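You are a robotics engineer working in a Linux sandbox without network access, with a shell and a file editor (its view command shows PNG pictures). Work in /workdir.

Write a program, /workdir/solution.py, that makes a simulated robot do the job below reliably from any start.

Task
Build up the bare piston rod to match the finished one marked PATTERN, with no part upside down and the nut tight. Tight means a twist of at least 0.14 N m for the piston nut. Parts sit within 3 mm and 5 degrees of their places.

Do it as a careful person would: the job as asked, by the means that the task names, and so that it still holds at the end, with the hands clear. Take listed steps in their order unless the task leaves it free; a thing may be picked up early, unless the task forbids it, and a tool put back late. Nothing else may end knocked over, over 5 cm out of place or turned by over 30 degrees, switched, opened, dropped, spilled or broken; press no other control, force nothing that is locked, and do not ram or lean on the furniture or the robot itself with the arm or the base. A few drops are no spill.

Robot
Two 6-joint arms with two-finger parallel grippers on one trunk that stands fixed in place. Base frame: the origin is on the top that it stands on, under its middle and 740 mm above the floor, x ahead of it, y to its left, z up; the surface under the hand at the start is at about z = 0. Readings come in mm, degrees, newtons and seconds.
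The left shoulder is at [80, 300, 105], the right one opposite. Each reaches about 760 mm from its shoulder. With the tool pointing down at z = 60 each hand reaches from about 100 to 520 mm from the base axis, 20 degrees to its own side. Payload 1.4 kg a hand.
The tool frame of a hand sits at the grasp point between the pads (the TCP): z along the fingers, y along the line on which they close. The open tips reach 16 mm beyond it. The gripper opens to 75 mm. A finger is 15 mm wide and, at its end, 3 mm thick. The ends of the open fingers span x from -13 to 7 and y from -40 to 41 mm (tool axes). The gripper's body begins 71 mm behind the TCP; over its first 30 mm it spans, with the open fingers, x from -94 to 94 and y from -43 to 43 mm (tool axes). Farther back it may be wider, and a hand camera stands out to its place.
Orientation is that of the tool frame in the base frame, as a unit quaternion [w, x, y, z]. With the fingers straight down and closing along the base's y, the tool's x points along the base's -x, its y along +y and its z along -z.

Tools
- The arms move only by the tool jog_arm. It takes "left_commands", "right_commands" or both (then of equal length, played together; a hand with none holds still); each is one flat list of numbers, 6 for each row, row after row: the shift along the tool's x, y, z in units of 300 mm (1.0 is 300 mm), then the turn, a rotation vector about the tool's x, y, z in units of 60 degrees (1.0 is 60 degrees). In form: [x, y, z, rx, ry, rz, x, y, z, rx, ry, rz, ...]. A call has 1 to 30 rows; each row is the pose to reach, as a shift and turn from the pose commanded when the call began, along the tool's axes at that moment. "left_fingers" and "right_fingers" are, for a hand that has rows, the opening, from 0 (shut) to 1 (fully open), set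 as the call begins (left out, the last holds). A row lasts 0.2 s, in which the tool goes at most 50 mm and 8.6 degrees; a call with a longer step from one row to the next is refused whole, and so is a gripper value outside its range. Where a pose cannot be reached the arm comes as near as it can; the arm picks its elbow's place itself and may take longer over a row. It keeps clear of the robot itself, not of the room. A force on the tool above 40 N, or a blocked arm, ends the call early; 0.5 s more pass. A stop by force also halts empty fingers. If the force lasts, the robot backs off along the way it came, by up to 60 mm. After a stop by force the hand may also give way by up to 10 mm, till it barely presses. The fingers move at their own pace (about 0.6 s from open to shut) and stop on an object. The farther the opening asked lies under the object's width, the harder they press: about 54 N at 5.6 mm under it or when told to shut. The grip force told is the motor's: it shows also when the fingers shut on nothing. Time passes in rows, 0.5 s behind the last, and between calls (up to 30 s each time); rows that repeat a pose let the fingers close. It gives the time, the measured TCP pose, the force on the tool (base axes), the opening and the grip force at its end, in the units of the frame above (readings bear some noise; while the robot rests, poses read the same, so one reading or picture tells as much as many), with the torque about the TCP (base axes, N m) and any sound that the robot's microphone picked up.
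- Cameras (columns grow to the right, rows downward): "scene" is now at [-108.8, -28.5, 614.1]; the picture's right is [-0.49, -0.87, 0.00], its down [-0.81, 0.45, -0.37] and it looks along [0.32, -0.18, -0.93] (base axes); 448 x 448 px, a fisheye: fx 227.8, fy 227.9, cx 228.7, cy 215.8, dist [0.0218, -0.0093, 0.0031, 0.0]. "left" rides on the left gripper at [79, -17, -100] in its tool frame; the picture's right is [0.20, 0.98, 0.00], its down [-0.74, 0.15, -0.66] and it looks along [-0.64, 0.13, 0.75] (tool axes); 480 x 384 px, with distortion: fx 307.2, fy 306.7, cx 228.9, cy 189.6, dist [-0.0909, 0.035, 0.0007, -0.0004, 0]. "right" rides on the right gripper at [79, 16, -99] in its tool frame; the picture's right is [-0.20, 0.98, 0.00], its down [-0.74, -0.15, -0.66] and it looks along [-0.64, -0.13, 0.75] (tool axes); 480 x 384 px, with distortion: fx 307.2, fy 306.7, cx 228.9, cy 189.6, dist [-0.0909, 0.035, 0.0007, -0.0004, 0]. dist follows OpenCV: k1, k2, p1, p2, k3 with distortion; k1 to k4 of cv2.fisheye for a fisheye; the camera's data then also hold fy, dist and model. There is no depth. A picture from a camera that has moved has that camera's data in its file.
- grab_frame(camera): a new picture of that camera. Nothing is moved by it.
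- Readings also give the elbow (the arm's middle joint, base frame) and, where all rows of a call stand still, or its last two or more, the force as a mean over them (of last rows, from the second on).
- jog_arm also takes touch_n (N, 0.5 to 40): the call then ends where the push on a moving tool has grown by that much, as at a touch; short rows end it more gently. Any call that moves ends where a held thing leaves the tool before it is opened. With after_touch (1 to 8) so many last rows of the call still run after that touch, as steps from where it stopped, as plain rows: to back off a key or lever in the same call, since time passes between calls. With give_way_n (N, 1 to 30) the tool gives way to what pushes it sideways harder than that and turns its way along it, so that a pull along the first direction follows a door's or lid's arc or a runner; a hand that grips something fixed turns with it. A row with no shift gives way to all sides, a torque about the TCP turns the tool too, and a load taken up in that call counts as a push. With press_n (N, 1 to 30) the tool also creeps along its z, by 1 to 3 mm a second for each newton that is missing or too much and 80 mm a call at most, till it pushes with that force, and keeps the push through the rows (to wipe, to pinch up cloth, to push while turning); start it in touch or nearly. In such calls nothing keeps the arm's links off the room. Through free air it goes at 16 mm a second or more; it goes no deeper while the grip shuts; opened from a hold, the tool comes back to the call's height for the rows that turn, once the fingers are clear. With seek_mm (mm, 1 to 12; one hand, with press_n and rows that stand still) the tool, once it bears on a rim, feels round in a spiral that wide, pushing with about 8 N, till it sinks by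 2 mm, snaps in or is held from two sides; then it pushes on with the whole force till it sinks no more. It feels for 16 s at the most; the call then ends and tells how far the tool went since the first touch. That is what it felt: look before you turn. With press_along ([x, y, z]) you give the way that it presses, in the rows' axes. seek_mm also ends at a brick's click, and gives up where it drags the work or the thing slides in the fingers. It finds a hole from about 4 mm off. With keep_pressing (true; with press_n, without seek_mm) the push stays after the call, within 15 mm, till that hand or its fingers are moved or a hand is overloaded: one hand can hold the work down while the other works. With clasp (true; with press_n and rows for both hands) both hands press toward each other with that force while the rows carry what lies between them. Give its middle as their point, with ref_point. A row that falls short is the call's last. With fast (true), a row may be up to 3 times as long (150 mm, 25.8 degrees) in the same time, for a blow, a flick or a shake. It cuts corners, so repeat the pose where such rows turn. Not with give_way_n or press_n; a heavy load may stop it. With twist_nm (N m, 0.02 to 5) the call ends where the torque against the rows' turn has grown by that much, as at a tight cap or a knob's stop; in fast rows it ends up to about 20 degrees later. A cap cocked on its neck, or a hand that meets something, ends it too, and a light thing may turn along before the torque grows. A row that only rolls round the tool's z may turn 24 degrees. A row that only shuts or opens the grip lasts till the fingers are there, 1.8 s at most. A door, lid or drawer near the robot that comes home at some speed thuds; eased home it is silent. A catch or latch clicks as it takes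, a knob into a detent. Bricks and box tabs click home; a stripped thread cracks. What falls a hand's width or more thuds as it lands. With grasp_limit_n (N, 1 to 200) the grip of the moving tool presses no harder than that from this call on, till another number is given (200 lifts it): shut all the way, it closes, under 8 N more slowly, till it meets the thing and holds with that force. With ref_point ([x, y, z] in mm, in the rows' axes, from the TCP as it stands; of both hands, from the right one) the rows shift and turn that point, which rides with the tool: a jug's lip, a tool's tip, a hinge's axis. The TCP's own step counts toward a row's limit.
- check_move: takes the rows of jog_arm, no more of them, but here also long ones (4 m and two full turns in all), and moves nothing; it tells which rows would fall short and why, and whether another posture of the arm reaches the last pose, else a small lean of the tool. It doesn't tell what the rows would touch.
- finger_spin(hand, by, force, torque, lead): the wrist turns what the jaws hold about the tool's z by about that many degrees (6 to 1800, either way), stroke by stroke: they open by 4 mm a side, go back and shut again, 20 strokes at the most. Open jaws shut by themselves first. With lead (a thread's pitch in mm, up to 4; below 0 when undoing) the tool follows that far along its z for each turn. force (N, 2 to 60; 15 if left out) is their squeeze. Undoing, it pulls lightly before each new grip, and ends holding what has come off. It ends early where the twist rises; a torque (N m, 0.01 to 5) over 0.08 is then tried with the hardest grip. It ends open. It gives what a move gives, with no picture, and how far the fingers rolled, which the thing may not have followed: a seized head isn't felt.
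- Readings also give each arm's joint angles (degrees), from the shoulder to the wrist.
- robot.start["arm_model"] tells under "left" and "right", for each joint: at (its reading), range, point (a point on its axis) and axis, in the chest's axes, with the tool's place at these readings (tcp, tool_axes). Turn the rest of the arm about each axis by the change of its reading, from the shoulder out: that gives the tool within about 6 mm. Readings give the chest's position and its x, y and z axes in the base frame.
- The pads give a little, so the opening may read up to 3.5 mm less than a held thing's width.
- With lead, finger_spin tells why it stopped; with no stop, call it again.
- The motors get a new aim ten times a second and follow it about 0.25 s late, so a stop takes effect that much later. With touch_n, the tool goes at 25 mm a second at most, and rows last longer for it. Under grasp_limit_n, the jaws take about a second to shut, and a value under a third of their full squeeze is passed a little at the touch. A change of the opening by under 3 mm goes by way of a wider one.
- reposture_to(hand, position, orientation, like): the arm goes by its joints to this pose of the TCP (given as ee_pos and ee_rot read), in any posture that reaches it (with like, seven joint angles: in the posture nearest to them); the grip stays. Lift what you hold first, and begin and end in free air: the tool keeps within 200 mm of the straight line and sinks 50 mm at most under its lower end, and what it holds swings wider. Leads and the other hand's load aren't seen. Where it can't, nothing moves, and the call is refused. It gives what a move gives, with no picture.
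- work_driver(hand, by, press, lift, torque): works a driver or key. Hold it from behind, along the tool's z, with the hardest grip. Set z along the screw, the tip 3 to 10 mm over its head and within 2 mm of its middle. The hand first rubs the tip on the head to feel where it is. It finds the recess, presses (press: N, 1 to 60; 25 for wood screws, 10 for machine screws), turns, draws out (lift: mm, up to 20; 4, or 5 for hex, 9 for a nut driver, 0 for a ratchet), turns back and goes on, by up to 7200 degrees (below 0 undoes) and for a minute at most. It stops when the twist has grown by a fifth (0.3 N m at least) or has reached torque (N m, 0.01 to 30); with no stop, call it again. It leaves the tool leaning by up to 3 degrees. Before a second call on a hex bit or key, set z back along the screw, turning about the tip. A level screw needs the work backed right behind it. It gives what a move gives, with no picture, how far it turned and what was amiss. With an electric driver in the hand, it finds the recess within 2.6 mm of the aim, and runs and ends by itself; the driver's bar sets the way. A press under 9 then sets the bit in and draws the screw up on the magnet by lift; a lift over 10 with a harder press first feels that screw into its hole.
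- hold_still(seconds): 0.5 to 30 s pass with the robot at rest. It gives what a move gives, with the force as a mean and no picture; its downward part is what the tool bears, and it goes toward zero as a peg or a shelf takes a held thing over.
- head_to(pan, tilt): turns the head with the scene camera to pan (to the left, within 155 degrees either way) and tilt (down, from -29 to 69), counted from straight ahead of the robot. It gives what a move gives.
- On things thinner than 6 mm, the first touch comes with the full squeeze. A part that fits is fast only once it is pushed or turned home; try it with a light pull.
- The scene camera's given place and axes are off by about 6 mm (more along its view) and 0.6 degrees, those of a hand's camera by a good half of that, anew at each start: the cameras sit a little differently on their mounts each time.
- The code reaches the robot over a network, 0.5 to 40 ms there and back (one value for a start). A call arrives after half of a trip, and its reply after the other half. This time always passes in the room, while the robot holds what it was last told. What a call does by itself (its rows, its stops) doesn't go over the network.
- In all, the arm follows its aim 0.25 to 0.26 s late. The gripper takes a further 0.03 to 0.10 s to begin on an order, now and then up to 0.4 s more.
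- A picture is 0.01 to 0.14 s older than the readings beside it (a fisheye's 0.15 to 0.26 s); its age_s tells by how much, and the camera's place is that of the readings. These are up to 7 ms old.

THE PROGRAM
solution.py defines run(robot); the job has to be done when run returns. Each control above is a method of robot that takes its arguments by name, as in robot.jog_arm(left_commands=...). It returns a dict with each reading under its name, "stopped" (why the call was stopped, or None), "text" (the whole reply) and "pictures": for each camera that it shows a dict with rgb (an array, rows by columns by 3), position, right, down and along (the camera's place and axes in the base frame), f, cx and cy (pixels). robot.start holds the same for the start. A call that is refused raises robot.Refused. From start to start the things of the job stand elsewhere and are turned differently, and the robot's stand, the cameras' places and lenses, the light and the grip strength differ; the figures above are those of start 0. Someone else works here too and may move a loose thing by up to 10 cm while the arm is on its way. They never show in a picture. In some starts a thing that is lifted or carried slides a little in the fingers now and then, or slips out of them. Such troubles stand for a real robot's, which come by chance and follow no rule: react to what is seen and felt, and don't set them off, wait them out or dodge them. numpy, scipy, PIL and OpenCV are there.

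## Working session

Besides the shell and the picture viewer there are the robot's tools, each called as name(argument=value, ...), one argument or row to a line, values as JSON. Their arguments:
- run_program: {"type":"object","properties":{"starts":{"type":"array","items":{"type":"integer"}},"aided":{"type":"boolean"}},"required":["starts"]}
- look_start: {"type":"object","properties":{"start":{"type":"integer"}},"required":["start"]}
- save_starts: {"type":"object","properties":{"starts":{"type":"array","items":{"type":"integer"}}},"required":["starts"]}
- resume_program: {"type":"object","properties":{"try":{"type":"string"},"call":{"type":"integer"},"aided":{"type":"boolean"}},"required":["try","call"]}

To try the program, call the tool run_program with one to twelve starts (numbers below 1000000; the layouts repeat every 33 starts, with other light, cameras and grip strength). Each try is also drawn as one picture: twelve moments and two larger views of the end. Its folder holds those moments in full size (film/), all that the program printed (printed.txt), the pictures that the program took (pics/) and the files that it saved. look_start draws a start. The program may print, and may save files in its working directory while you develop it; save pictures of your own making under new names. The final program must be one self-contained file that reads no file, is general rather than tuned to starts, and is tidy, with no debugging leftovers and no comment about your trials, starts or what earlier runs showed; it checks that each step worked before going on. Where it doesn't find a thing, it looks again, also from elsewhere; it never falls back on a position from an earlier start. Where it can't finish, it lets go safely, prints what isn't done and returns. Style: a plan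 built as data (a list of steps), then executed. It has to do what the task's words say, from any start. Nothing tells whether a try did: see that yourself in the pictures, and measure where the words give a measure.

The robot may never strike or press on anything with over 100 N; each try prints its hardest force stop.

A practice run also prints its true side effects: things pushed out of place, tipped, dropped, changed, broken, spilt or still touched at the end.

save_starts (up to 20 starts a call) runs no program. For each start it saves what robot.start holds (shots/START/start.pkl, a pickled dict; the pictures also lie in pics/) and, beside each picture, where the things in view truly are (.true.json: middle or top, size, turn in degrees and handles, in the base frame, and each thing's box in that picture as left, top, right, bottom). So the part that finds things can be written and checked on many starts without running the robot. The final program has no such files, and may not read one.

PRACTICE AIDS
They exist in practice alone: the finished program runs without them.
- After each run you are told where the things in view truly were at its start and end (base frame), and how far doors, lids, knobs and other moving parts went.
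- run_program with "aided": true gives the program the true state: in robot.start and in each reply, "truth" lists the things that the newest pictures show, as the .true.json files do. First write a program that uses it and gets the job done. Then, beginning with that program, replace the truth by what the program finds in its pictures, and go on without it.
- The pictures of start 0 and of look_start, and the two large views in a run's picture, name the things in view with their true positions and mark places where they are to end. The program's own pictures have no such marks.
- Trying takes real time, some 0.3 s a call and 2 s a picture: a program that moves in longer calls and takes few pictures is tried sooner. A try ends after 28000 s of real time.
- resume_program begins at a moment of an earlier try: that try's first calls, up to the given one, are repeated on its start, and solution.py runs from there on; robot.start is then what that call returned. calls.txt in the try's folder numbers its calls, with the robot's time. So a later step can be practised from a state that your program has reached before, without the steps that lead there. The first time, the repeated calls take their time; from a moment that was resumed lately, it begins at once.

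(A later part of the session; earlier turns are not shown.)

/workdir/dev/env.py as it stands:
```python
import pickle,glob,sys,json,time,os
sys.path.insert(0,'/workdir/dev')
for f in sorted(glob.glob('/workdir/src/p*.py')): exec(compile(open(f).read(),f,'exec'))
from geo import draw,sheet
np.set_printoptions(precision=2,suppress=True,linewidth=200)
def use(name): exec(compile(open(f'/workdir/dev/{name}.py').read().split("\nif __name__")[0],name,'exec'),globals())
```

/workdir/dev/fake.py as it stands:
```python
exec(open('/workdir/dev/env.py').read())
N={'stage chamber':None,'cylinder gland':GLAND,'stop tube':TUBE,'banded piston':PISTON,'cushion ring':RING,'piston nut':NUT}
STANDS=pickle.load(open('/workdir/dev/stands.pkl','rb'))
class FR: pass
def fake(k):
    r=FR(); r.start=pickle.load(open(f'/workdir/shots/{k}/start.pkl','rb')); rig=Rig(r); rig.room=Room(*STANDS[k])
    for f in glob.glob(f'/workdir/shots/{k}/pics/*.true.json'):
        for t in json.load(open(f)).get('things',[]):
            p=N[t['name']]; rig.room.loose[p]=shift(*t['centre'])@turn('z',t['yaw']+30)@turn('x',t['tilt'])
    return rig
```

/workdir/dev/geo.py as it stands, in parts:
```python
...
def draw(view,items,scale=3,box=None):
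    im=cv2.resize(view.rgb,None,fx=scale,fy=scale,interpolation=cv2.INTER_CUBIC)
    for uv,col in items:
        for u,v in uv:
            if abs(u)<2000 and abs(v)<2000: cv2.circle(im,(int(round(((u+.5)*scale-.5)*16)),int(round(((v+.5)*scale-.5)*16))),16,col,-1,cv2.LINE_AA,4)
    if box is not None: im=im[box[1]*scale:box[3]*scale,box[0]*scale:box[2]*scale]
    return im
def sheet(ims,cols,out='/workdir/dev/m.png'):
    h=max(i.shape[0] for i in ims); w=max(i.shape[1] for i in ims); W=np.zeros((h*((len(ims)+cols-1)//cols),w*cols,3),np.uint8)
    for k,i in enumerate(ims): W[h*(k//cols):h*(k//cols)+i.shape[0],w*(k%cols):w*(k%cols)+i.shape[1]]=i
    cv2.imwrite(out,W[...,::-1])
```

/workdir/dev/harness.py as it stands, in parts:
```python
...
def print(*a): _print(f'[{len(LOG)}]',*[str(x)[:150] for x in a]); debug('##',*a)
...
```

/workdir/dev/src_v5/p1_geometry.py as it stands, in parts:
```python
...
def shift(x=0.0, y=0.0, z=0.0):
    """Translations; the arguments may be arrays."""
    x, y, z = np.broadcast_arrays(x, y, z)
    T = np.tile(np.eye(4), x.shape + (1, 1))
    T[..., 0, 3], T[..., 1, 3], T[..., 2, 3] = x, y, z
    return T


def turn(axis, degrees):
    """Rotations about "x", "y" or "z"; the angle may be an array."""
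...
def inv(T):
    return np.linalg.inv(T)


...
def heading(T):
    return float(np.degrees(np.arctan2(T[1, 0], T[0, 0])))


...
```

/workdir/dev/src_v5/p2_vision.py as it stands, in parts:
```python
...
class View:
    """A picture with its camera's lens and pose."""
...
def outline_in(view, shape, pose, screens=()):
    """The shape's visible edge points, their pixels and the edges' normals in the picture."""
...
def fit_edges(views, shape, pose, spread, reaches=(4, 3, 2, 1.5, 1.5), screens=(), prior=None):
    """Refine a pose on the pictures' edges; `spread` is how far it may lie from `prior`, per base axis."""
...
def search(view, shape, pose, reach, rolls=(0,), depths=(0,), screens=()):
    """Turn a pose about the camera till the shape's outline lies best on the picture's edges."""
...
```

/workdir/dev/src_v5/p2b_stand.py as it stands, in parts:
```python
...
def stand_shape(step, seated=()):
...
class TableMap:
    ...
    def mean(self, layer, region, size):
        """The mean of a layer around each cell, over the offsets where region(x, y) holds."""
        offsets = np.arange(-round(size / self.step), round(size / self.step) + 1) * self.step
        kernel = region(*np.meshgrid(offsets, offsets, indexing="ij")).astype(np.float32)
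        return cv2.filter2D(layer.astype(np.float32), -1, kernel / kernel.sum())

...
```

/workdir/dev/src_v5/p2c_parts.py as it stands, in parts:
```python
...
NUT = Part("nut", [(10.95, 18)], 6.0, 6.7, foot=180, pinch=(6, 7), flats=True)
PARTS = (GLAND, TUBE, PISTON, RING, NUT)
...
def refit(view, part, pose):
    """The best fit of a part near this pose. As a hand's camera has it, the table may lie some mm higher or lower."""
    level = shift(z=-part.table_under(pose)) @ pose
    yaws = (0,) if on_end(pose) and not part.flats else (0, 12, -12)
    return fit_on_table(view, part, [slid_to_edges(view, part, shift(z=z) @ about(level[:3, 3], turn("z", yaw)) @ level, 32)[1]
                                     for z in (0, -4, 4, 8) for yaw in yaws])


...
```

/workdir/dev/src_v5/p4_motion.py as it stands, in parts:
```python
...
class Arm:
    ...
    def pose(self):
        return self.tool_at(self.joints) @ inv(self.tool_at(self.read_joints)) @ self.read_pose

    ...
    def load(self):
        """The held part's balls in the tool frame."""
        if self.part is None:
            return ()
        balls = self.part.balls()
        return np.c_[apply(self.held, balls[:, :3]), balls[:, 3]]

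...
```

```bash
cd /workdir; cat runs/026_start114/pics/318_right.json; sed -n 1,303p src/p2_vision.py; cat dev/geo.py
```

```text
{"position": [150.7, -274.7, 135.0], "right": [-0.5566, 0.8257, 0.0913], "down": [0.3081, 0.1032, 0.9458], "along": [0.7715, 0.5546, -0.3118], "f": 307.2, "cx": 228.9, "cy": 189.6, "fy": 306.7, "dist": [-0.0909, 0.035, 0.0007, -0.0004, 0], "model": "radial", "age_s": 0.043}# ------------------------------------------------------- cameras and outlines

BORDER = 120


class View:
    """A picture with its camera's lens and pose."""

    def __init__(self, picture, pose=None):
        self.rgb = np.ascontiguousarray(picture["rgb"])
        self.size = np.array(self.rgb.shape[1::-1])
        self.given_pose = shift(*picture["position"])
        axes = np.array([picture["right"], picture["down"], picture["along"]]).T
        self.given_pose[:3, :3] = Rotation.from_matrix(axes).as_matrix()
        self.pose = self.given_pose if pose is None else pose
        self.focal = np.array([picture["f"], picture["fy"]])
        self.centre = np.array([picture["cx"], picture["cy"]])
        self.k = np.array(picture["dist"], float)
        self.fisheye = picture["model"] == "fisheye"
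        self.blocked = np.zeros(self.rgb.shape[:2], np.uint8)
        smooth = cv2.GaussianBlur(self.rgb.astype(np.float32), (0, 0), 0.6)
        r, g, b = cv2.split(smooth)
        opponent = np.dstack([(r + g + b) / 3, r - b, g - (r + b) / 2])
        self.gradient = [cv2.Sobel(opponent, cv2.CV_32F, i, 1 - i, scale=1 / 8) for i in (1, 0)]
        self.screens = []
        self._strokes = None

    def project(self, points, frame=np.eye(4)):
        """Pixels of points that are given in `frame`."""
        x, y, z = np.moveaxis(apply(inv(self.pose) @ frame, points), -1, 0)
        k = self.k
        if self.fisheye:
            r = np.maximum(np.hypot(x, y), 1e-9)
            t = np.arctan2(r, z)
            gain = t * np.polyval([k[3], k[2], k[1], k[0], 1], t * t) / r
            return np.stack([x * gain, y * gain], -1) * self.focal + self.centre
        x, y = (np.clip(c / np.maximum(z, 1e-3), -3, 3) for c in (x, y))
        r2 = x * x + y * y
        gain = np.polyval([k[4], k[1], k[0], 1], r2)
        return np.stack([x * gain + 2 * k[2] * x * y + k[3] * (r2 + 2 * x * x),
                         y * gain + 2 * k[3] * x * y + k[2] * (r2 + 2 * y * y)], -1) * self.focal + self.centre

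    def rays(self, pixels):
        """Directions, in the base frame, in which these pixels look."""
        matrix = np.array([[self.focal[0], 0, self.centre[0]], [0, self.focal[1], self.centre[1]], [0, 0, 1]])
        undistort = cv2.fisheye.undistortPoints if self.fisheye else cv2.undistortPoints
        flat = undistort(np.reshape(pixels, (-1, 1, 2)).astype(float), matrix, self.k).reshape(-1, 2)
        return unit(np.c_[flat, np.ones(len(flat))]) @ self.pose[:3, :3].T

    def at_height(self, pixels, z):
        rays = self.rays(pixels)
        return self.pose[:3, 3] + rays * (z - self.pose[2, 3]) / np.minimum(rays[:, 2:], -1e-3)

    def frames(self, pixels):
        return np.all((pixels > 3) & (pixels < self.size - 4), -1)

    def shows(self, pixels):
        u, v = np.moveaxis(np.clip(np.round(pixels), 0, self.size - 1).astype(int), -1, 0)
        return self.frames(pixels) & (self.blocked[v, u] == 0)

    def cover(self, corners, frame, margin):
        """Leave out the pixels behind a convex body."""
        hull = cv2.convexHull(np.round(self.project(corners, frame)).astype(np.int32))
        cv2.polylines(cv2.fillConvexPoly(self.blocked, hull, 1), [hull], True, 1, 2 * margin + 1)

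    def cover_balls(self, centres, radii):
        for centre, radius in zip(apply(inv(self.pose), centres), radii):
            if centre[2] > 0.45 * np.linalg.norm(centre) > 0.5 * radius:
                self.cover(np.c_[polygon(radius, 12), np.zeros(12)], self.pose @ shift(*centre) @ swing(UP, centre), 0)

    def strokes(self):
        """For each of eight directions, how much each pixel looks like an edge across it; with an empty border."""
        if self._strokes is None:
            gx, gy = self.gradient
            maps = []
            for a in np.arange(8) * np.pi / 8:
                across = np.linalg.norm(gx * np.cos(a) + gy * np.sin(a), axis=2)
                along = np.linalg.norm(gy * np.cos(a) - gx * np.sin(a), axis=2)
                edge = np.clip((across - 1.2 * along) / 12, 0, 1).astype(np.float32)
                maps.append(cv2.GaussianBlur(edge, (0, 0), 1.2) - 0.7 * cv2.GaussianBlur(edge, (0, 0), 5))
            self._strokes = np.pad(maps, ((0, 0), (BORDER, BORDER), (BORDER, BORDER)))
        return self._strokes


def sample(image, pixels, how=cv2.INTER_CUBIC):
    grid = pixels.reshape(len(pixels), -1, 2).astype(np.float32)
    return cv2.remap(image, grid[..., 0], grid[..., 1], how).reshape(pixels.shape[:-1] + image.shape[2:])


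def polygon(radius, corners):
    t = np.linspace(0, 2 * np.pi, corners, endpoint=False)
    return radius * np.c_[np.cos(t), np.sin(t)]


class Shape:
    """Upright prisms and cylinders, with points along the edges that a camera sees on them."""

    def __init__(self, step):
        self.step = step
        self.points, self.tangents = np.zeros((0, 3)), np.zeros((0, 3))
        self.solids, self.barrels = [], []
        self.bore = None

    def _add(self, points, tangents):
        self.points = np.r_[self.points, points]
        self.tangents = np.r_[self.tangents, np.broadcast_to(tangents, points.shape)]
        return self

    def _spaced(self, a, b):
        n = max(2, round(float(np.linalg.norm(np.subtract(b, a))) / self.step))
        return np.linspace(a, b, n + 1)[1:-1]

    def line(self, a, b):
        return self._add(self._spaced(a, b), unit(np.subtract(b, a)))

    def circle(self, radius, z, x=0.0, y=0.0):
        ring = polygon(1, max(10, round(2 * np.pi * radius / self.step)))
        return self._add(np.c_[radius * ring, 0 * ring[:, 0]] + [x, y, z], np.c_[-ring[:, 1], ring[:, 0], 0 * ring[:, 0]])

    def solid(self, outline, z0, z1):
        outline = np.array(outline, float)
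        side = np.roll(outline, -1, 0) - outline
        normals = unit(np.c_[side[:, 1], -side[:, 0], 0 * side[:, 0]])
        self.solids.append((np.r_[normals, [UP, -UP]], np.r_[(normals[:, :2] * outline).sum(1), z1, -z0]))
        return self

    def hull(self, corners):
        planes = ConvexHull(corners).equations
        self.solids.append((planes[:, :3], -planes[:, 3]))
        return self

    def prism(self, outline, z0, z1):
        for a, b in zip(outline, np.roll(outline, -1, 0)):
            self.line([*a, z0], [*b, z0]).line([*a, z1], [*b, z1]).line([*a, z0], [*a, z1])
        return self.solid(outline, z0, z1)

    def box(self, x0, x1, y0, y1, z0, z1):
        return self.prism([(x0, y0), (x1, y0), (x1, y1), (x0, y1)], z0, z1)

    def cylinder(self, radius, z0, z1, rims=(True, True), chamfer=0.0):
        for z in itertools.compress((z0, z1), rims):
            self.circle(radius - chamfer, z)
        self.barrels.append((radius, self._spaced(z0, z1)))
        return self.solid(polygon(radius, 24), z0, z1)

    def bored(self, radius, mouth, half):
        """A bore from -half to half. From each end, its near mouth shows with radius `mouth`, its far one bare."""
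        self.bore = radius, mouth, half
        return self

    def hides(self, eye, points, margin=0.5):
        hidden = np.zeros(len(points), bool)
        for normals, limits in self.solids:
            rate = (points - eye) @ normals.T
            t = (limits - margin - normals @ eye) / np.where(np.abs(rate) < 1e-9, 1e-9, rate)
            hidden |= np.where(rate < 0, t, 0).max(1).clip(0) < np.where(rate >= 0, t, 1).min(1).clip(None, 1)
        if self.bore:
            radius, _, half = self.bore
            rays = points - eye
            t = ((np.array([[half], [-half]]) - eye[2]) / (rays[:, 2] + 1e-9)).clip(0, 1)
            hidden &= np.linalg.norm(eye[:2] + t[..., None] * rays[:, :2], axis=2).max(0) > radius + margin
        return hidden

    def edges(self, eye):
        points, tangents = [self.points], [self.tangents]
        for radius, heights in self.barrels:
            half = np.arccos(min(radius / max(np.hypot(*eye[:2]), 1e-6), 1))
            for a in np.arctan2(eye[1], eye[0]) + np.array([-half, half]):
                points.append(np.outer(heights, UP) + [radius * np.cos(a), radius * np.sin(a), 0])
                tangents.append(np.tile(UP, (len(heights), 1)))
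        if self.bore:
            radius, mouth, half = self.bore
            ends = Shape(self.step).circle(mouth, np.copysign(half, eye[2])).circle(radius, np.copysign(half - 1, -eye[2]))
            points.append(ends.points)
            tangents.append(ends.tangents)
        points, tangents = np.vstack(points), np.vstack(tangents)
        seen = ~self.hides(eye, points)
        return points[seen], tangents[seen]


def outline_in(view, shape, pose, screens=()):
    """The shape's visible edge points, their pixels and the edges' normals in the picture."""
    eye = view.pose[:3, 3]
    points, tangents = shape.edges(apply(inv(pose), eye))
    for screen, where in [*screens, *view.screens]:
        seen = ~screen.hides(apply(inv(where), eye), apply(inv(where) @ pose, points), margin=-1.0)
        points, tangents = points[seen], tangents[seen]
    pixels = view.project(points, pose)
    along = unit(view.project(points + 0.1 * tangents, pose) - pixels)
    return points, pixels, np.c_[-along[:, 1], along[:, 0]]


def uncrowded(view, pose, points, pixels, normals):
    """An outline without the edges that run close beside nearer ones, and would be mistaken for them."""
    depth, apart = apply(inv(view.pose) @ pose, points)[:, 2], pixels - pixels[:, None]
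    across = np.abs((apart * normals[:, None]).sum(2))
    beside = (across < 3) & ((apart ** 2).sum(2) - across ** 2 < 12) & (np.abs(normals @ normals.T) > 0.9)
    alone = ~(beside & (depth < depth[:, None] - 2)).any(1)
    return points[alone], pixels[alone], normals[alone]


def nearest_edges(view, pixels, normals, reach):
    """How far along each normal the likeliest edge lies, and how distinct it is (0 to 1)."""
    steps = np.arange(-reach - 0.25, reach + 0.26, 0.25)
    along = np.c_[normals[:, 1], -normals[:, 0]]
    grid = (pixels[:, None, None] + steps[:, None, None] * normals[:, None, None]
            + np.array([-1.0, 0, 1])[:, None] * along[:, None, None])
    gx, gy = (sample(g, grid).mean(2) for g in view.gradient)
    strength, skew = (np.linalg.norm(gx * d[:, 0, None, None] + gy * d[:, 1, None, None], axis=2) for d in (normals, along))
    before, here, after = strength[:, :-2], strength[:, 1:-1], strength[:, 2:]
    peak = (here >= before) & (here > after) & (skew[:, 1:-1] < 0.6 * here)
    score = peak * np.minimum(here, 25) * np.exp(-(steps[1:-1] / reach) ** 2)
    best = np.arange(len(pixels)), score.argmax(1)
    a, b, c = before[best], here[best], after[best]
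    offsets = steps[1:-1][best[1]] + 0.25 * np.clip(0.5 * (a - c) / np.minimum(a - 2 * b + c, -1e-6), -1, 1)
    return offsets, np.clip((b - 1.5) / 6, 0, 1) * (score[best] > 0)


def best_shift(view, pixels, normals, reach):
    """The shift in the picture that lays an outline best on its edges, and the score."""
    maps, size = view.strokes(), 2 * reach + 1
    directions = np.round(np.arctan2(normals[:, 1], normals[:, 0]) * 8 / np.pi).astype(int) % 8
    near = np.all((pixels > -reach) & (pixels < view.size + reach - 1), 1)
    total = np.zeros((size, size), np.float32)
    for (u, v), d in zip(np.round(pixels[near]).astype(int) + BORDER - reach, directions[near]):
        total += maps[d, v:v + size, u:u + size]
    row, column = np.unravel_index(total.argmax(), total.shape)
    return np.array([column, row], float) - reach, float(total.max()) / max(len(pixels), 1)


@dataclass
class Fit:
    pose: np.ndarray
    quality: float = 0.0                # share of the visible outline that lies on an edge
    seen: float = 0.0                   # share of the outline that lies in the pictures
    support: float = 0.0                # outline points on an edge, less a share of those that are not
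    covariance: np.ndarray = None       # of the pose, in the shape's own frame


def fit_edges(views, shape, pose, spread, reaches=(4, 3, 2, 1.5, 1.5), screens=(), prior=None):
    """Refine a pose on the pictures' edges; `spread` is how far it may lie from `prior`, per base axis."""
    prior = pose if prior is None else prior
    scaled = np.kron(np.eye(2), prior[:3, :3]) / np.array(spread)[:, None]
    stiffness = scaled.T @ scaled
    nudges = [to_pose(0.01 * e) for e in np.eye(6)]
    for reach in reaches:
        slopes, offsets, weights, count = [], [], [], 0
        for view in views:
            outline = outline_in(view, shape, pose, screens)
            points, pixels, normals = uncrowded(view, pose, *outline) if shape.bore else outline
            count += len(points)
            shown = view.frames(pixels)
            if shown.any():
                points, pixels, normals = points[shown], pixels[shown], normals[shown]
                slopes.append(np.stack([((view.project(points, pose @ n) - pixels) * normals).sum(1) / 0.01
                                        for n in nudges], 1))
                found = nearest_edges(view, pixels, normals, reach)
                offsets.append(found[0])
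                weights.append(found[1])
        if not slopes:
            return Fit(pose)
        J, offsets, weights = np.vstack(slopes), np.concatenate(offsets), np.concatenate(weights)
        x, pull = np.zeros(6), stiffness @ to_vector(inv(pose) @ prior)
        for scale in (reach, reach / 2, reach / 3):
            w = weights / (1 + ((offsets - J @ x) / scale) ** 2) ** 2
            information = J.T @ (J * w[:, None]) + stiffness
            x = np.linalg.solve(information, J.T @ (w * offsets) + pull)
        pose = pose @ to_pose(x)
    misses = np.abs(offsets - J @ x) / 0.8
    return Fit(pose, float(np.mean(weights * (misses < 1))), len(weights) / count,
               float(np.sum(weights * np.exp(-misses ** 2) - 0.2)), inv(information))


def closure(view, shape, pose):
    """How well the weakest of the four sides of an outline lies on edges; they are counted from the shape's axis."""
    _, pixels, normals = outline_in(view, shape, pose)
    middle, ahead = view.project([[0, 0, 0], [0, 0, 1]], pose)
    axis = unit(ahead - middle)
    axes = np.array([axis, [-axis[1], axis[0]]])
    places, facing = (pixels - middle) @ axes.T, np.abs(normals @ axes.T)
    offsets, weights = nearest_edges(view, pixels, normals, 1.5)
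    good = weights * (np.abs(offsets) < 1) * view.shows(pixels)
    sides = [(facing[:, k] > 0.75) & (s * places[:, k] > 0.5 * np.max(s * places[:, k])) for k in (0, 1) for s in (1, -1)]
    return min(good[side].sum() / max(side.sum(), 3) for side in sides)


def about(point, rotation):
    return shift(*point) @ rotation @ shift(*np.negative(point))


def search(view, shape, pose, reach, rolls=(0,), depths=(0,), screens=()):
    """Turn a pose about the camera till the shape's outline lies best on the picture's edges."""
    best, camera = (-1.0, pose), view.pose
    for roll, depth in itertools.product(rolls, depths):
        moved = camera @ shift(z=depth) @ turn("z", roll) @ inv(camera) @ pose
        _, pixels, normals = outline_in(view, shape, moved, screens)
        if len(pixels):
            offset, score = best_shift(view, pixels, normals, reach)
            if score > best[0]:
                best = score, about(camera[:3, 3], swing(*view.rays(pixels.mean(0) + [[0, 0], offset]))) @ moved
    return best[1]


import numpy as np, cv2
from scipy.spatial.transform import Rotation as Rot
from scipy.ndimage import map_coordinates
def unit(v):
    v=np.asarray(v,float); return v/np.maximum(np.linalg.norm(v,axis=-1,keepdims=True),1e-12)
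def frame(R=np.eye(3),p=(0,0,0)):
    T=np.eye(4); T[:3,:3]=R; T[:3,3]=p; return T
def inv(T): return frame(T[:3,:3].T,-T[:3,:3].T@T[:3,3])
def apply(T,P): return np.asarray(P,float)@T[:3,:3].T+T[:3,3]
def twist(x): return frame(Rot.from_rotvec(x[3:6],degrees=True).as_matrix(),x[:3])
def untwist(T): return np.r_[T[:3,3],Rot.from_matrix(T[:3,:3]).as_rotvec(degrees=True)]
class View:
    def __init__(s,pic):
        s.pic=pic; s.rgb=pic['rgb']; s.h,s.w=s.rgb.shape[:2]
        R=np.array([pic['right'],pic['down'],pic['along']],float).T
        s.T=frame(Rot.from_matrix(R).as_matrix(),pic['position'])
        s.f=np.array([pic['f'],pic.get('fy',pic['f'])]); s.c=np.array([pic['cx'],pic['cy']])
        s.k=np.array(pic['dist'],float); s.fish=pic['model']=='fisheye'
    def project(s,P):
        P=np.asarray(P,float); k=s.k
        if s.fish:
            r=np.maximum(np.hypot(P[...,0],P[...,1]),1e-9); t=np.arctan2(r,P[...,2]); t2=t*t
            return P[...,:2]*(t*(1+t2*(k[0]+t2*(k[1]+t2*(k[2]+t2*k[3]))))/r)[...,None]*s.f+s.c
        z=np.maximum(P[...,2],1e-3); x=P[...,0]/z; y=P[...,1]/z; r2=x*x+y*y
        g=1+r2*(k[0]+r2*(k[1]+r2*k[4]))
        return np.stack([x*g+2*k[2]*x*y+k[3]*(r2+2*x*x),y*g+k[2]*(r2+2*y*y)+2*k[3]*x*y],-1)*s.f+s.c
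    def rays(s,uv):
        uv=np.asarray(uv,float); K=np.array([[s.f[0],0,s.c[0]],[0,s.f[1],s.c[1]],[0,0,1]])
        u=(cv2.fisheye.undistortPoints if s.fish else cv2.undistortPoints)(uv.reshape(-1,1,2),K,s.k).reshape(-1,2)
        return unit(np.c_[u,np.ones(len(u))]).reshape(uv.shape[:-1]+(3,))

class Shape:
    """A body made of upright prisms and cylinders, with the edges that a camera sees on it."""
    def __init__(s,step=2.5):
        s.step=step; s.P=np.zeros((0,3)); s.D=np.zeros((0,3)); s.id=np.zeros(0,int); s.solids=[]; s.cyls=[]; s.holes=[]; s.n=0
    def _add(s,P,D):
        s.P=np.r_[s.P,P]; s.D=np.r_[s.D,np.broadcast_to(D,P.shape)]; s.id=np.r_[s.id,np.full(len(P),s.n)]; s.n+=1
    def line(s,a,b,n=None):
        a,b=np.array(a,float),np.array(b,float); n=n or max(1,int(round(np.linalg.norm(b-a)/s.step)))
        s._add(a+(b-a)*((np.arange(n)+1)/(n+1))[:,None],unit(b-a)); return s
    def circle(s,r,z,x=0,y=0,n=None):
        t=np.linspace(0,2*np.pi,n or max(8,int(round(2*np.pi*r/s.step))),endpoint=False)
        s._add(np.c_[x+r*np.cos(t),y+r*np.sin(t),np.full(len(t),z)],np.c_[-np.sin(t),np.cos(t),0*t]); return s
    def solid(s,poly,z0,z1):
        poly=np.array(poly,float); e=np.roll(poly,-1,0)-poly; n=unit(np.c_[e[:,1],-e[:,0],0*e[:,0]])
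        s.solids.append((np.r_[n,[[0,0,1],[0,0,-1]]],np.r_[(n[:,:2]*poly).sum(1),z1,-z0])); return s
    def prism(s,poly,z0,z1,n=None):
        for a,b in zip(poly,np.roll(poly,-1,0)):
            s.line([*a,z0],[*b,z0],n); s.line([*a,z1],[*b,z1],n); s.line([*a,z0],[*a,z1],n and n//2)
        return s.solid(poly,z0,z1)
    def box(s,x0,x1,y0,y1,z0,z1,n=None): return s.prism([(x0,y0),(x1,y0),(x1,y1),(x0,y1)],z0,z1,n)
    def cylinder(s,r,z0,z1,rims=(1,1),sides=True,n=None):
        for z,on in zip((z0,z1),rims):
            if on: s.circle(r,z,n=n)
        t=np.linspace(0,2*np.pi,24,endpoint=False)
        if sides: s.cyls.append((r,z0,z1,n//2 if n else max(2,int(round((z1-z0)/s.step)))))
        return s.solid(np.c_[r*np.cos(t),r*np.sin(t)],z0,z1)
    def hides(s,eye,P,margin=0.3):
        hid=np.zeros(len(P),bool); d=P-eye
        for N,c in s.solids:
            a=d@N.T; b=c-margin-N@eye; t=b/np.where(np.abs(a)<1e-9,1e-9,a)
            hid|=np.maximum(np.where(a<0,t,-9).max(1),0)<np.minimum(np.where(a>=0,t,9).min(1),1)
        return hid
    def all_edges(s,eye):
        P,D,I=[s.P],[s.D],[s.id]; d=max(np.hypot(*eye[:2]),1e-6); az=np.arctan2(eye[1],eye[0])
        for k,(r,z0,z1,n) in enumerate(s.cyls):
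            for j,sg in enumerate((-1,1)):
                t=az+sg*np.arccos(min(r/d,1)); z=z0+(z1-z0)*(np.arange(n)+1)/(n+1)
                P.append(np.c_[np.full(n,r*np.cos(t)),np.full(n,r*np.sin(t)),z]); D.append(np.tile([0,0,1.],(n,1))); I.append(np.full(n,s.n+2*k+j))
        return np.vstack(P),np.vstack(D),np.concatenate(I)
    def edges(s,eye):
        P,D,I=s.all_edges(eye); ok=~s.hides(eye,P)
        return P[ok],D[ok],I[ok]

def prep(view):
    if not hasattr(view,'grad'):
        im=cv2.GaussianBlur(view.rgb.astype(np.float32),(0,0),0.6)
        g=im.mean(2); im=np.dstack([g,im[...,0]-im[...,2],im[...,1]-(im[...,0]+im[...,2])/2])
        view.grad=np.dstack([cv2.Sobel(im,cv2.CV_32F,1,0,scale=1/8),cv2.Sobel(im,cv2.CV_32F,0,1,scale=1/8)])
    return view.grad
def sample(img,uv):
    sh=uv.shape[:-1]; m=uv.reshape(sh[0],-1,2).astype(np.float32)
    return cv2.remap(img,m[...,0],m[...,1],cv2.INTER_CUBIC,borderMode=cv2.BORDER_CONSTANT).reshape(sh+img.shape[2:])
def image_edges(view,T,P,D):
    uv=view.project(apply(T,P)); t=unit(view.project(apply(T,P+0.1*D))-uv)
    return uv,np.c_[-t[:,1],t[:,0]]
def search(view,uv,n,reach):
    G=prep(view); s=np.arange(-reach-1,reach+1.01,0.25); t=np.c_[n[:,1],-n[:,0]]
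    pts=uv[:,None,None]+s[None,:,None,None]*n[:,None,None]+np.array([-1,0,1.])[None,None,:,None]*t[:,None,None]
    gx=sample(np.ascontiguousarray(G[...,:3]),pts).mean(2); gy=sample(np.ascontiguousarray(G[...,3:]),pts).mean(2)
    m=np.linalg.norm(gx*n[:,0,None,None]+gy*n[:,1,None,None],axis=2)
    across=np.linalg.norm(gx*t[:,0,None,None]+gy*t[:,1,None,None],axis=2)
    peak=(m[:,1:-1]>=m[:,:-2])&(m[:,1:-1]>m[:,2:])&(across[:,1:-1]<0.6*m[:,1:-1])
    score=peak*np.minimum(m[:,1:-1],25)*np.exp(-0.5*(s[1:-1]/(0.7*reach))**2)
    j=score.argmax(1)+1; i=np.arange(len(uv)); a,b,c=m[i,j-1],m[i,j],m[i,j+1]
    off=s[j]+0.25*np.clip(0.5*(a-c)/np.minimum(a-2*b+c,-1e-6),-1,1)
    return off,np.where(score.max(1)>0,np.clip((b-2)/8,0,1),0)
def shift_search(view,uv,n,reach,stride=1):
    G=prep(view)
    if not hasattr(view,'oriented'):
        out=[]
        for a in np.arange(8)*np.pi/8:
            m=np.linalg.norm(G[...,:3]*np.cos(a)+G[...,3:]*np.sin(a),axis=2); x=np.linalg.norm(-G[...,:3]*np.sin(a)+G[...,3:]*np.cos(a),axis=2)
            e=np.clip((m-1.2*x)/12,0,1).astype(np.float32)
            out.append(cv2.GaussianBlur(e,(0,0),1.2)-0.7*cv2.GaussianBlur(e,(0,0),5))
        view.oriented=np.array(out)
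    O=np.pad(view.oriented,((0,0),(2*reach,)*2,(2*reach,)*2)); b=np.round(np.arctan2(n[:,1],n[:,0])/(np.pi/8)).astype(int)%8
    S=np.zeros((2*reach+1,)*2,np.float32)
    for (u,v),k in zip(np.round(uv).astype(int),b):
        if -reach<=u<view.w+reach and -reach<=v<view.h+reach: S+=O[k,v+reach:v+3*reach+1,u+reach:u+3*reach+1]
    j=np.unravel_index(S.argmax(),S.shape)
    return np.array([j[1]-reach,j[0]-reach],float),S.max()/max(len(uv),1)
def turn_by_pixels(view,T,uv,d):
    a,b=view.rays(np.array([uv,uv+d])); return frame(Rot.from_rotvec(np.cross(a,b)).as_matrix())@T
def usable(view,uv):
    ok=(uv[:,0]>3)&(uv[:,0]<view.w-4)&(uv[:,1]>3)&(uv[:,1]<view.h-4)
    if hasattr(view,'mask'):
        q=np.clip(np.round(uv).astype(int),0,[view.w-1,view.h-1]); ok&=~view.mask[q[:,1],q[:,0]]
    return ok
def refine(view,shape,T,reaches=(5,4,3,2,1.5,1.5),prior=(30,30,30,8,8,8)):
    T0=T
    for reach in reaches:
        P,D,I=shape.edges(inv(T)[:3,3]); uv,n=image_edges(view,T,P,D); ok=usable(view,uv); P,uv,n=P[ok],uv[ok],n[ok]
        off,w=search(view,uv,n,reach)
        J=np.stack([((view.project(apply(T@twist(0.01*e),P))-uv)*n).sum(1)/0.01 for e in np.eye(6)],1)
        x=np.zeros(6); x0=untwist(inv(T0)@T); L=np.diag(1/np.array(prior,float)**2)
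        for sc in (reach,reach/2,reach/3):
            W=w/(1+((off-J@x)/sc)**2)**2
            x=np.linalg.solve(J.T@(J*W[:,None])+L,J.T@(W*off)-L@x0)
        T=T@twist(x)
    res=off-J@x
    return T,dict(good=float(np.mean(w*(np.abs(res)<0.8))),n=len(w),uv=uv,nrm=n,res=res,w=w,P=P,H=J.T@(J*W[:,None]))
def draw(view,items,scale=3,box=None):
    im=cv2.resize(view.rgb,None,fx=scale,fy=scale,interpolation=cv2.INTER_CUBIC)
    for uv,col in items:
        for u,v in uv:
            if abs(u)<2000 and abs(v)<2000: cv2.circle(im,(int(round(((u+.5)*scale-.5)*16)),int(round(((v+.5)*scale-.5)*16))),16,col,-1,cv2.LINE_AA,4)
    if box is not None: im=im[box[1]*scale:box[3]*scale,box[0]*scale:box[2]*scale]
    return im
def sheet(ims,cols,out='/workdir/dev/m.png'):
    h=max(i.shape[0] for i in ims); w=max(i.shape[1] for i in ims); W=np.zeros((h*((len(ims)+cols-1)//cols),w*cols,3),np.uint8)
    for k,i in enumerate(ims): W[h*(k//cols):h*(k//cols)+i.shape[0],w*(k%cols):w*(k%cols)+i.shape[1]]=i
    cv2.imwrite(out,W[...,::-1])
```

```bash
cd /workdir; cat > dev/t68.py <<'E'
exec(open('/workdir/dev/fake.py').read())
def debug(*a): print(*a)
from PIL import Image
ims=[]
for n in (300,318):
    pic=json.load(open(f'runs/026_start114/pics/{n}_right.json')); pic['rgb']=np.array(Image.open(f'runs/026_start114/pics/{n}_right.png').convert('RGB'))
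    v=View(pic); S=shift(330,-125); sh=stand_shape(3,PARTS[:4])
    st=search(v,sh,S,55,(-6,-3,0,3,6),(-15,0,15)); f=fit_edges([v],sh,st,(30,30,30,8,8,8),(5,4,3,2,1.5,1.5)); print(f.quality)
    v.pose=S@inv(f.pose)@v.pose
    for yaw in (132,162):
        T=shift(280,-177,9)@turn('z',yaw)
        r=refit(v,NUT,T); print(n,yaw,r.quality,r.seen,r.pose[:3,3],heading(r.pose)%60)
        r=fit_edges([v],NUT.shape,T,(3,3,2,.5,.5,5),(6,4,3,2,1.5)); print('  again',r.quality,r.pose[:3,3],heading(r.pose)%60)
    uv=outline_in(v,NUT.shape,r.pose)[1]; c=uv.mean(0).astype(int)
    ims+=[draw(v,[],6,(c[0]-50,c[1]-40,c[0]+50,c[1]+40)),draw(v,[(uv,(255,0,0))],6,(c[0]-50,c[1]-40,c[0]+50,c[1]+40))]
sheet(ims,2)
E
python dev/t68.py
```

```text
0.5958251627621974
300 132 0.4344610443631859 1.0 [ 284.05 -174.57    4.41] 38.25217316844642
  again 0.22901986898384327 [ 279.93 -177.78    7.99] 12.555588852686157
300 162 0.4440521606034272 1.0 [ 284.26 -174.52    4.22] 37.499654611159116
  again 0.3972694237887774 [ 279.65 -176.89    8.14] 41.46965815227435
0.6234484190831215
318 132 0.3842489704029 1.0 [ 284.08 -174.5     4.38] 39.01149196280221
  again 0.20406496894815612 [ 281.   -175.85    9.34] 13.265075248077153
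318 162 0.3990225813170265 1.0 [ 284.28 -174.45    4.21] 38.32098063890004
  again 0.35108194497190853 [ 280.63 -175.59    9.54] 44.33111615598378
```

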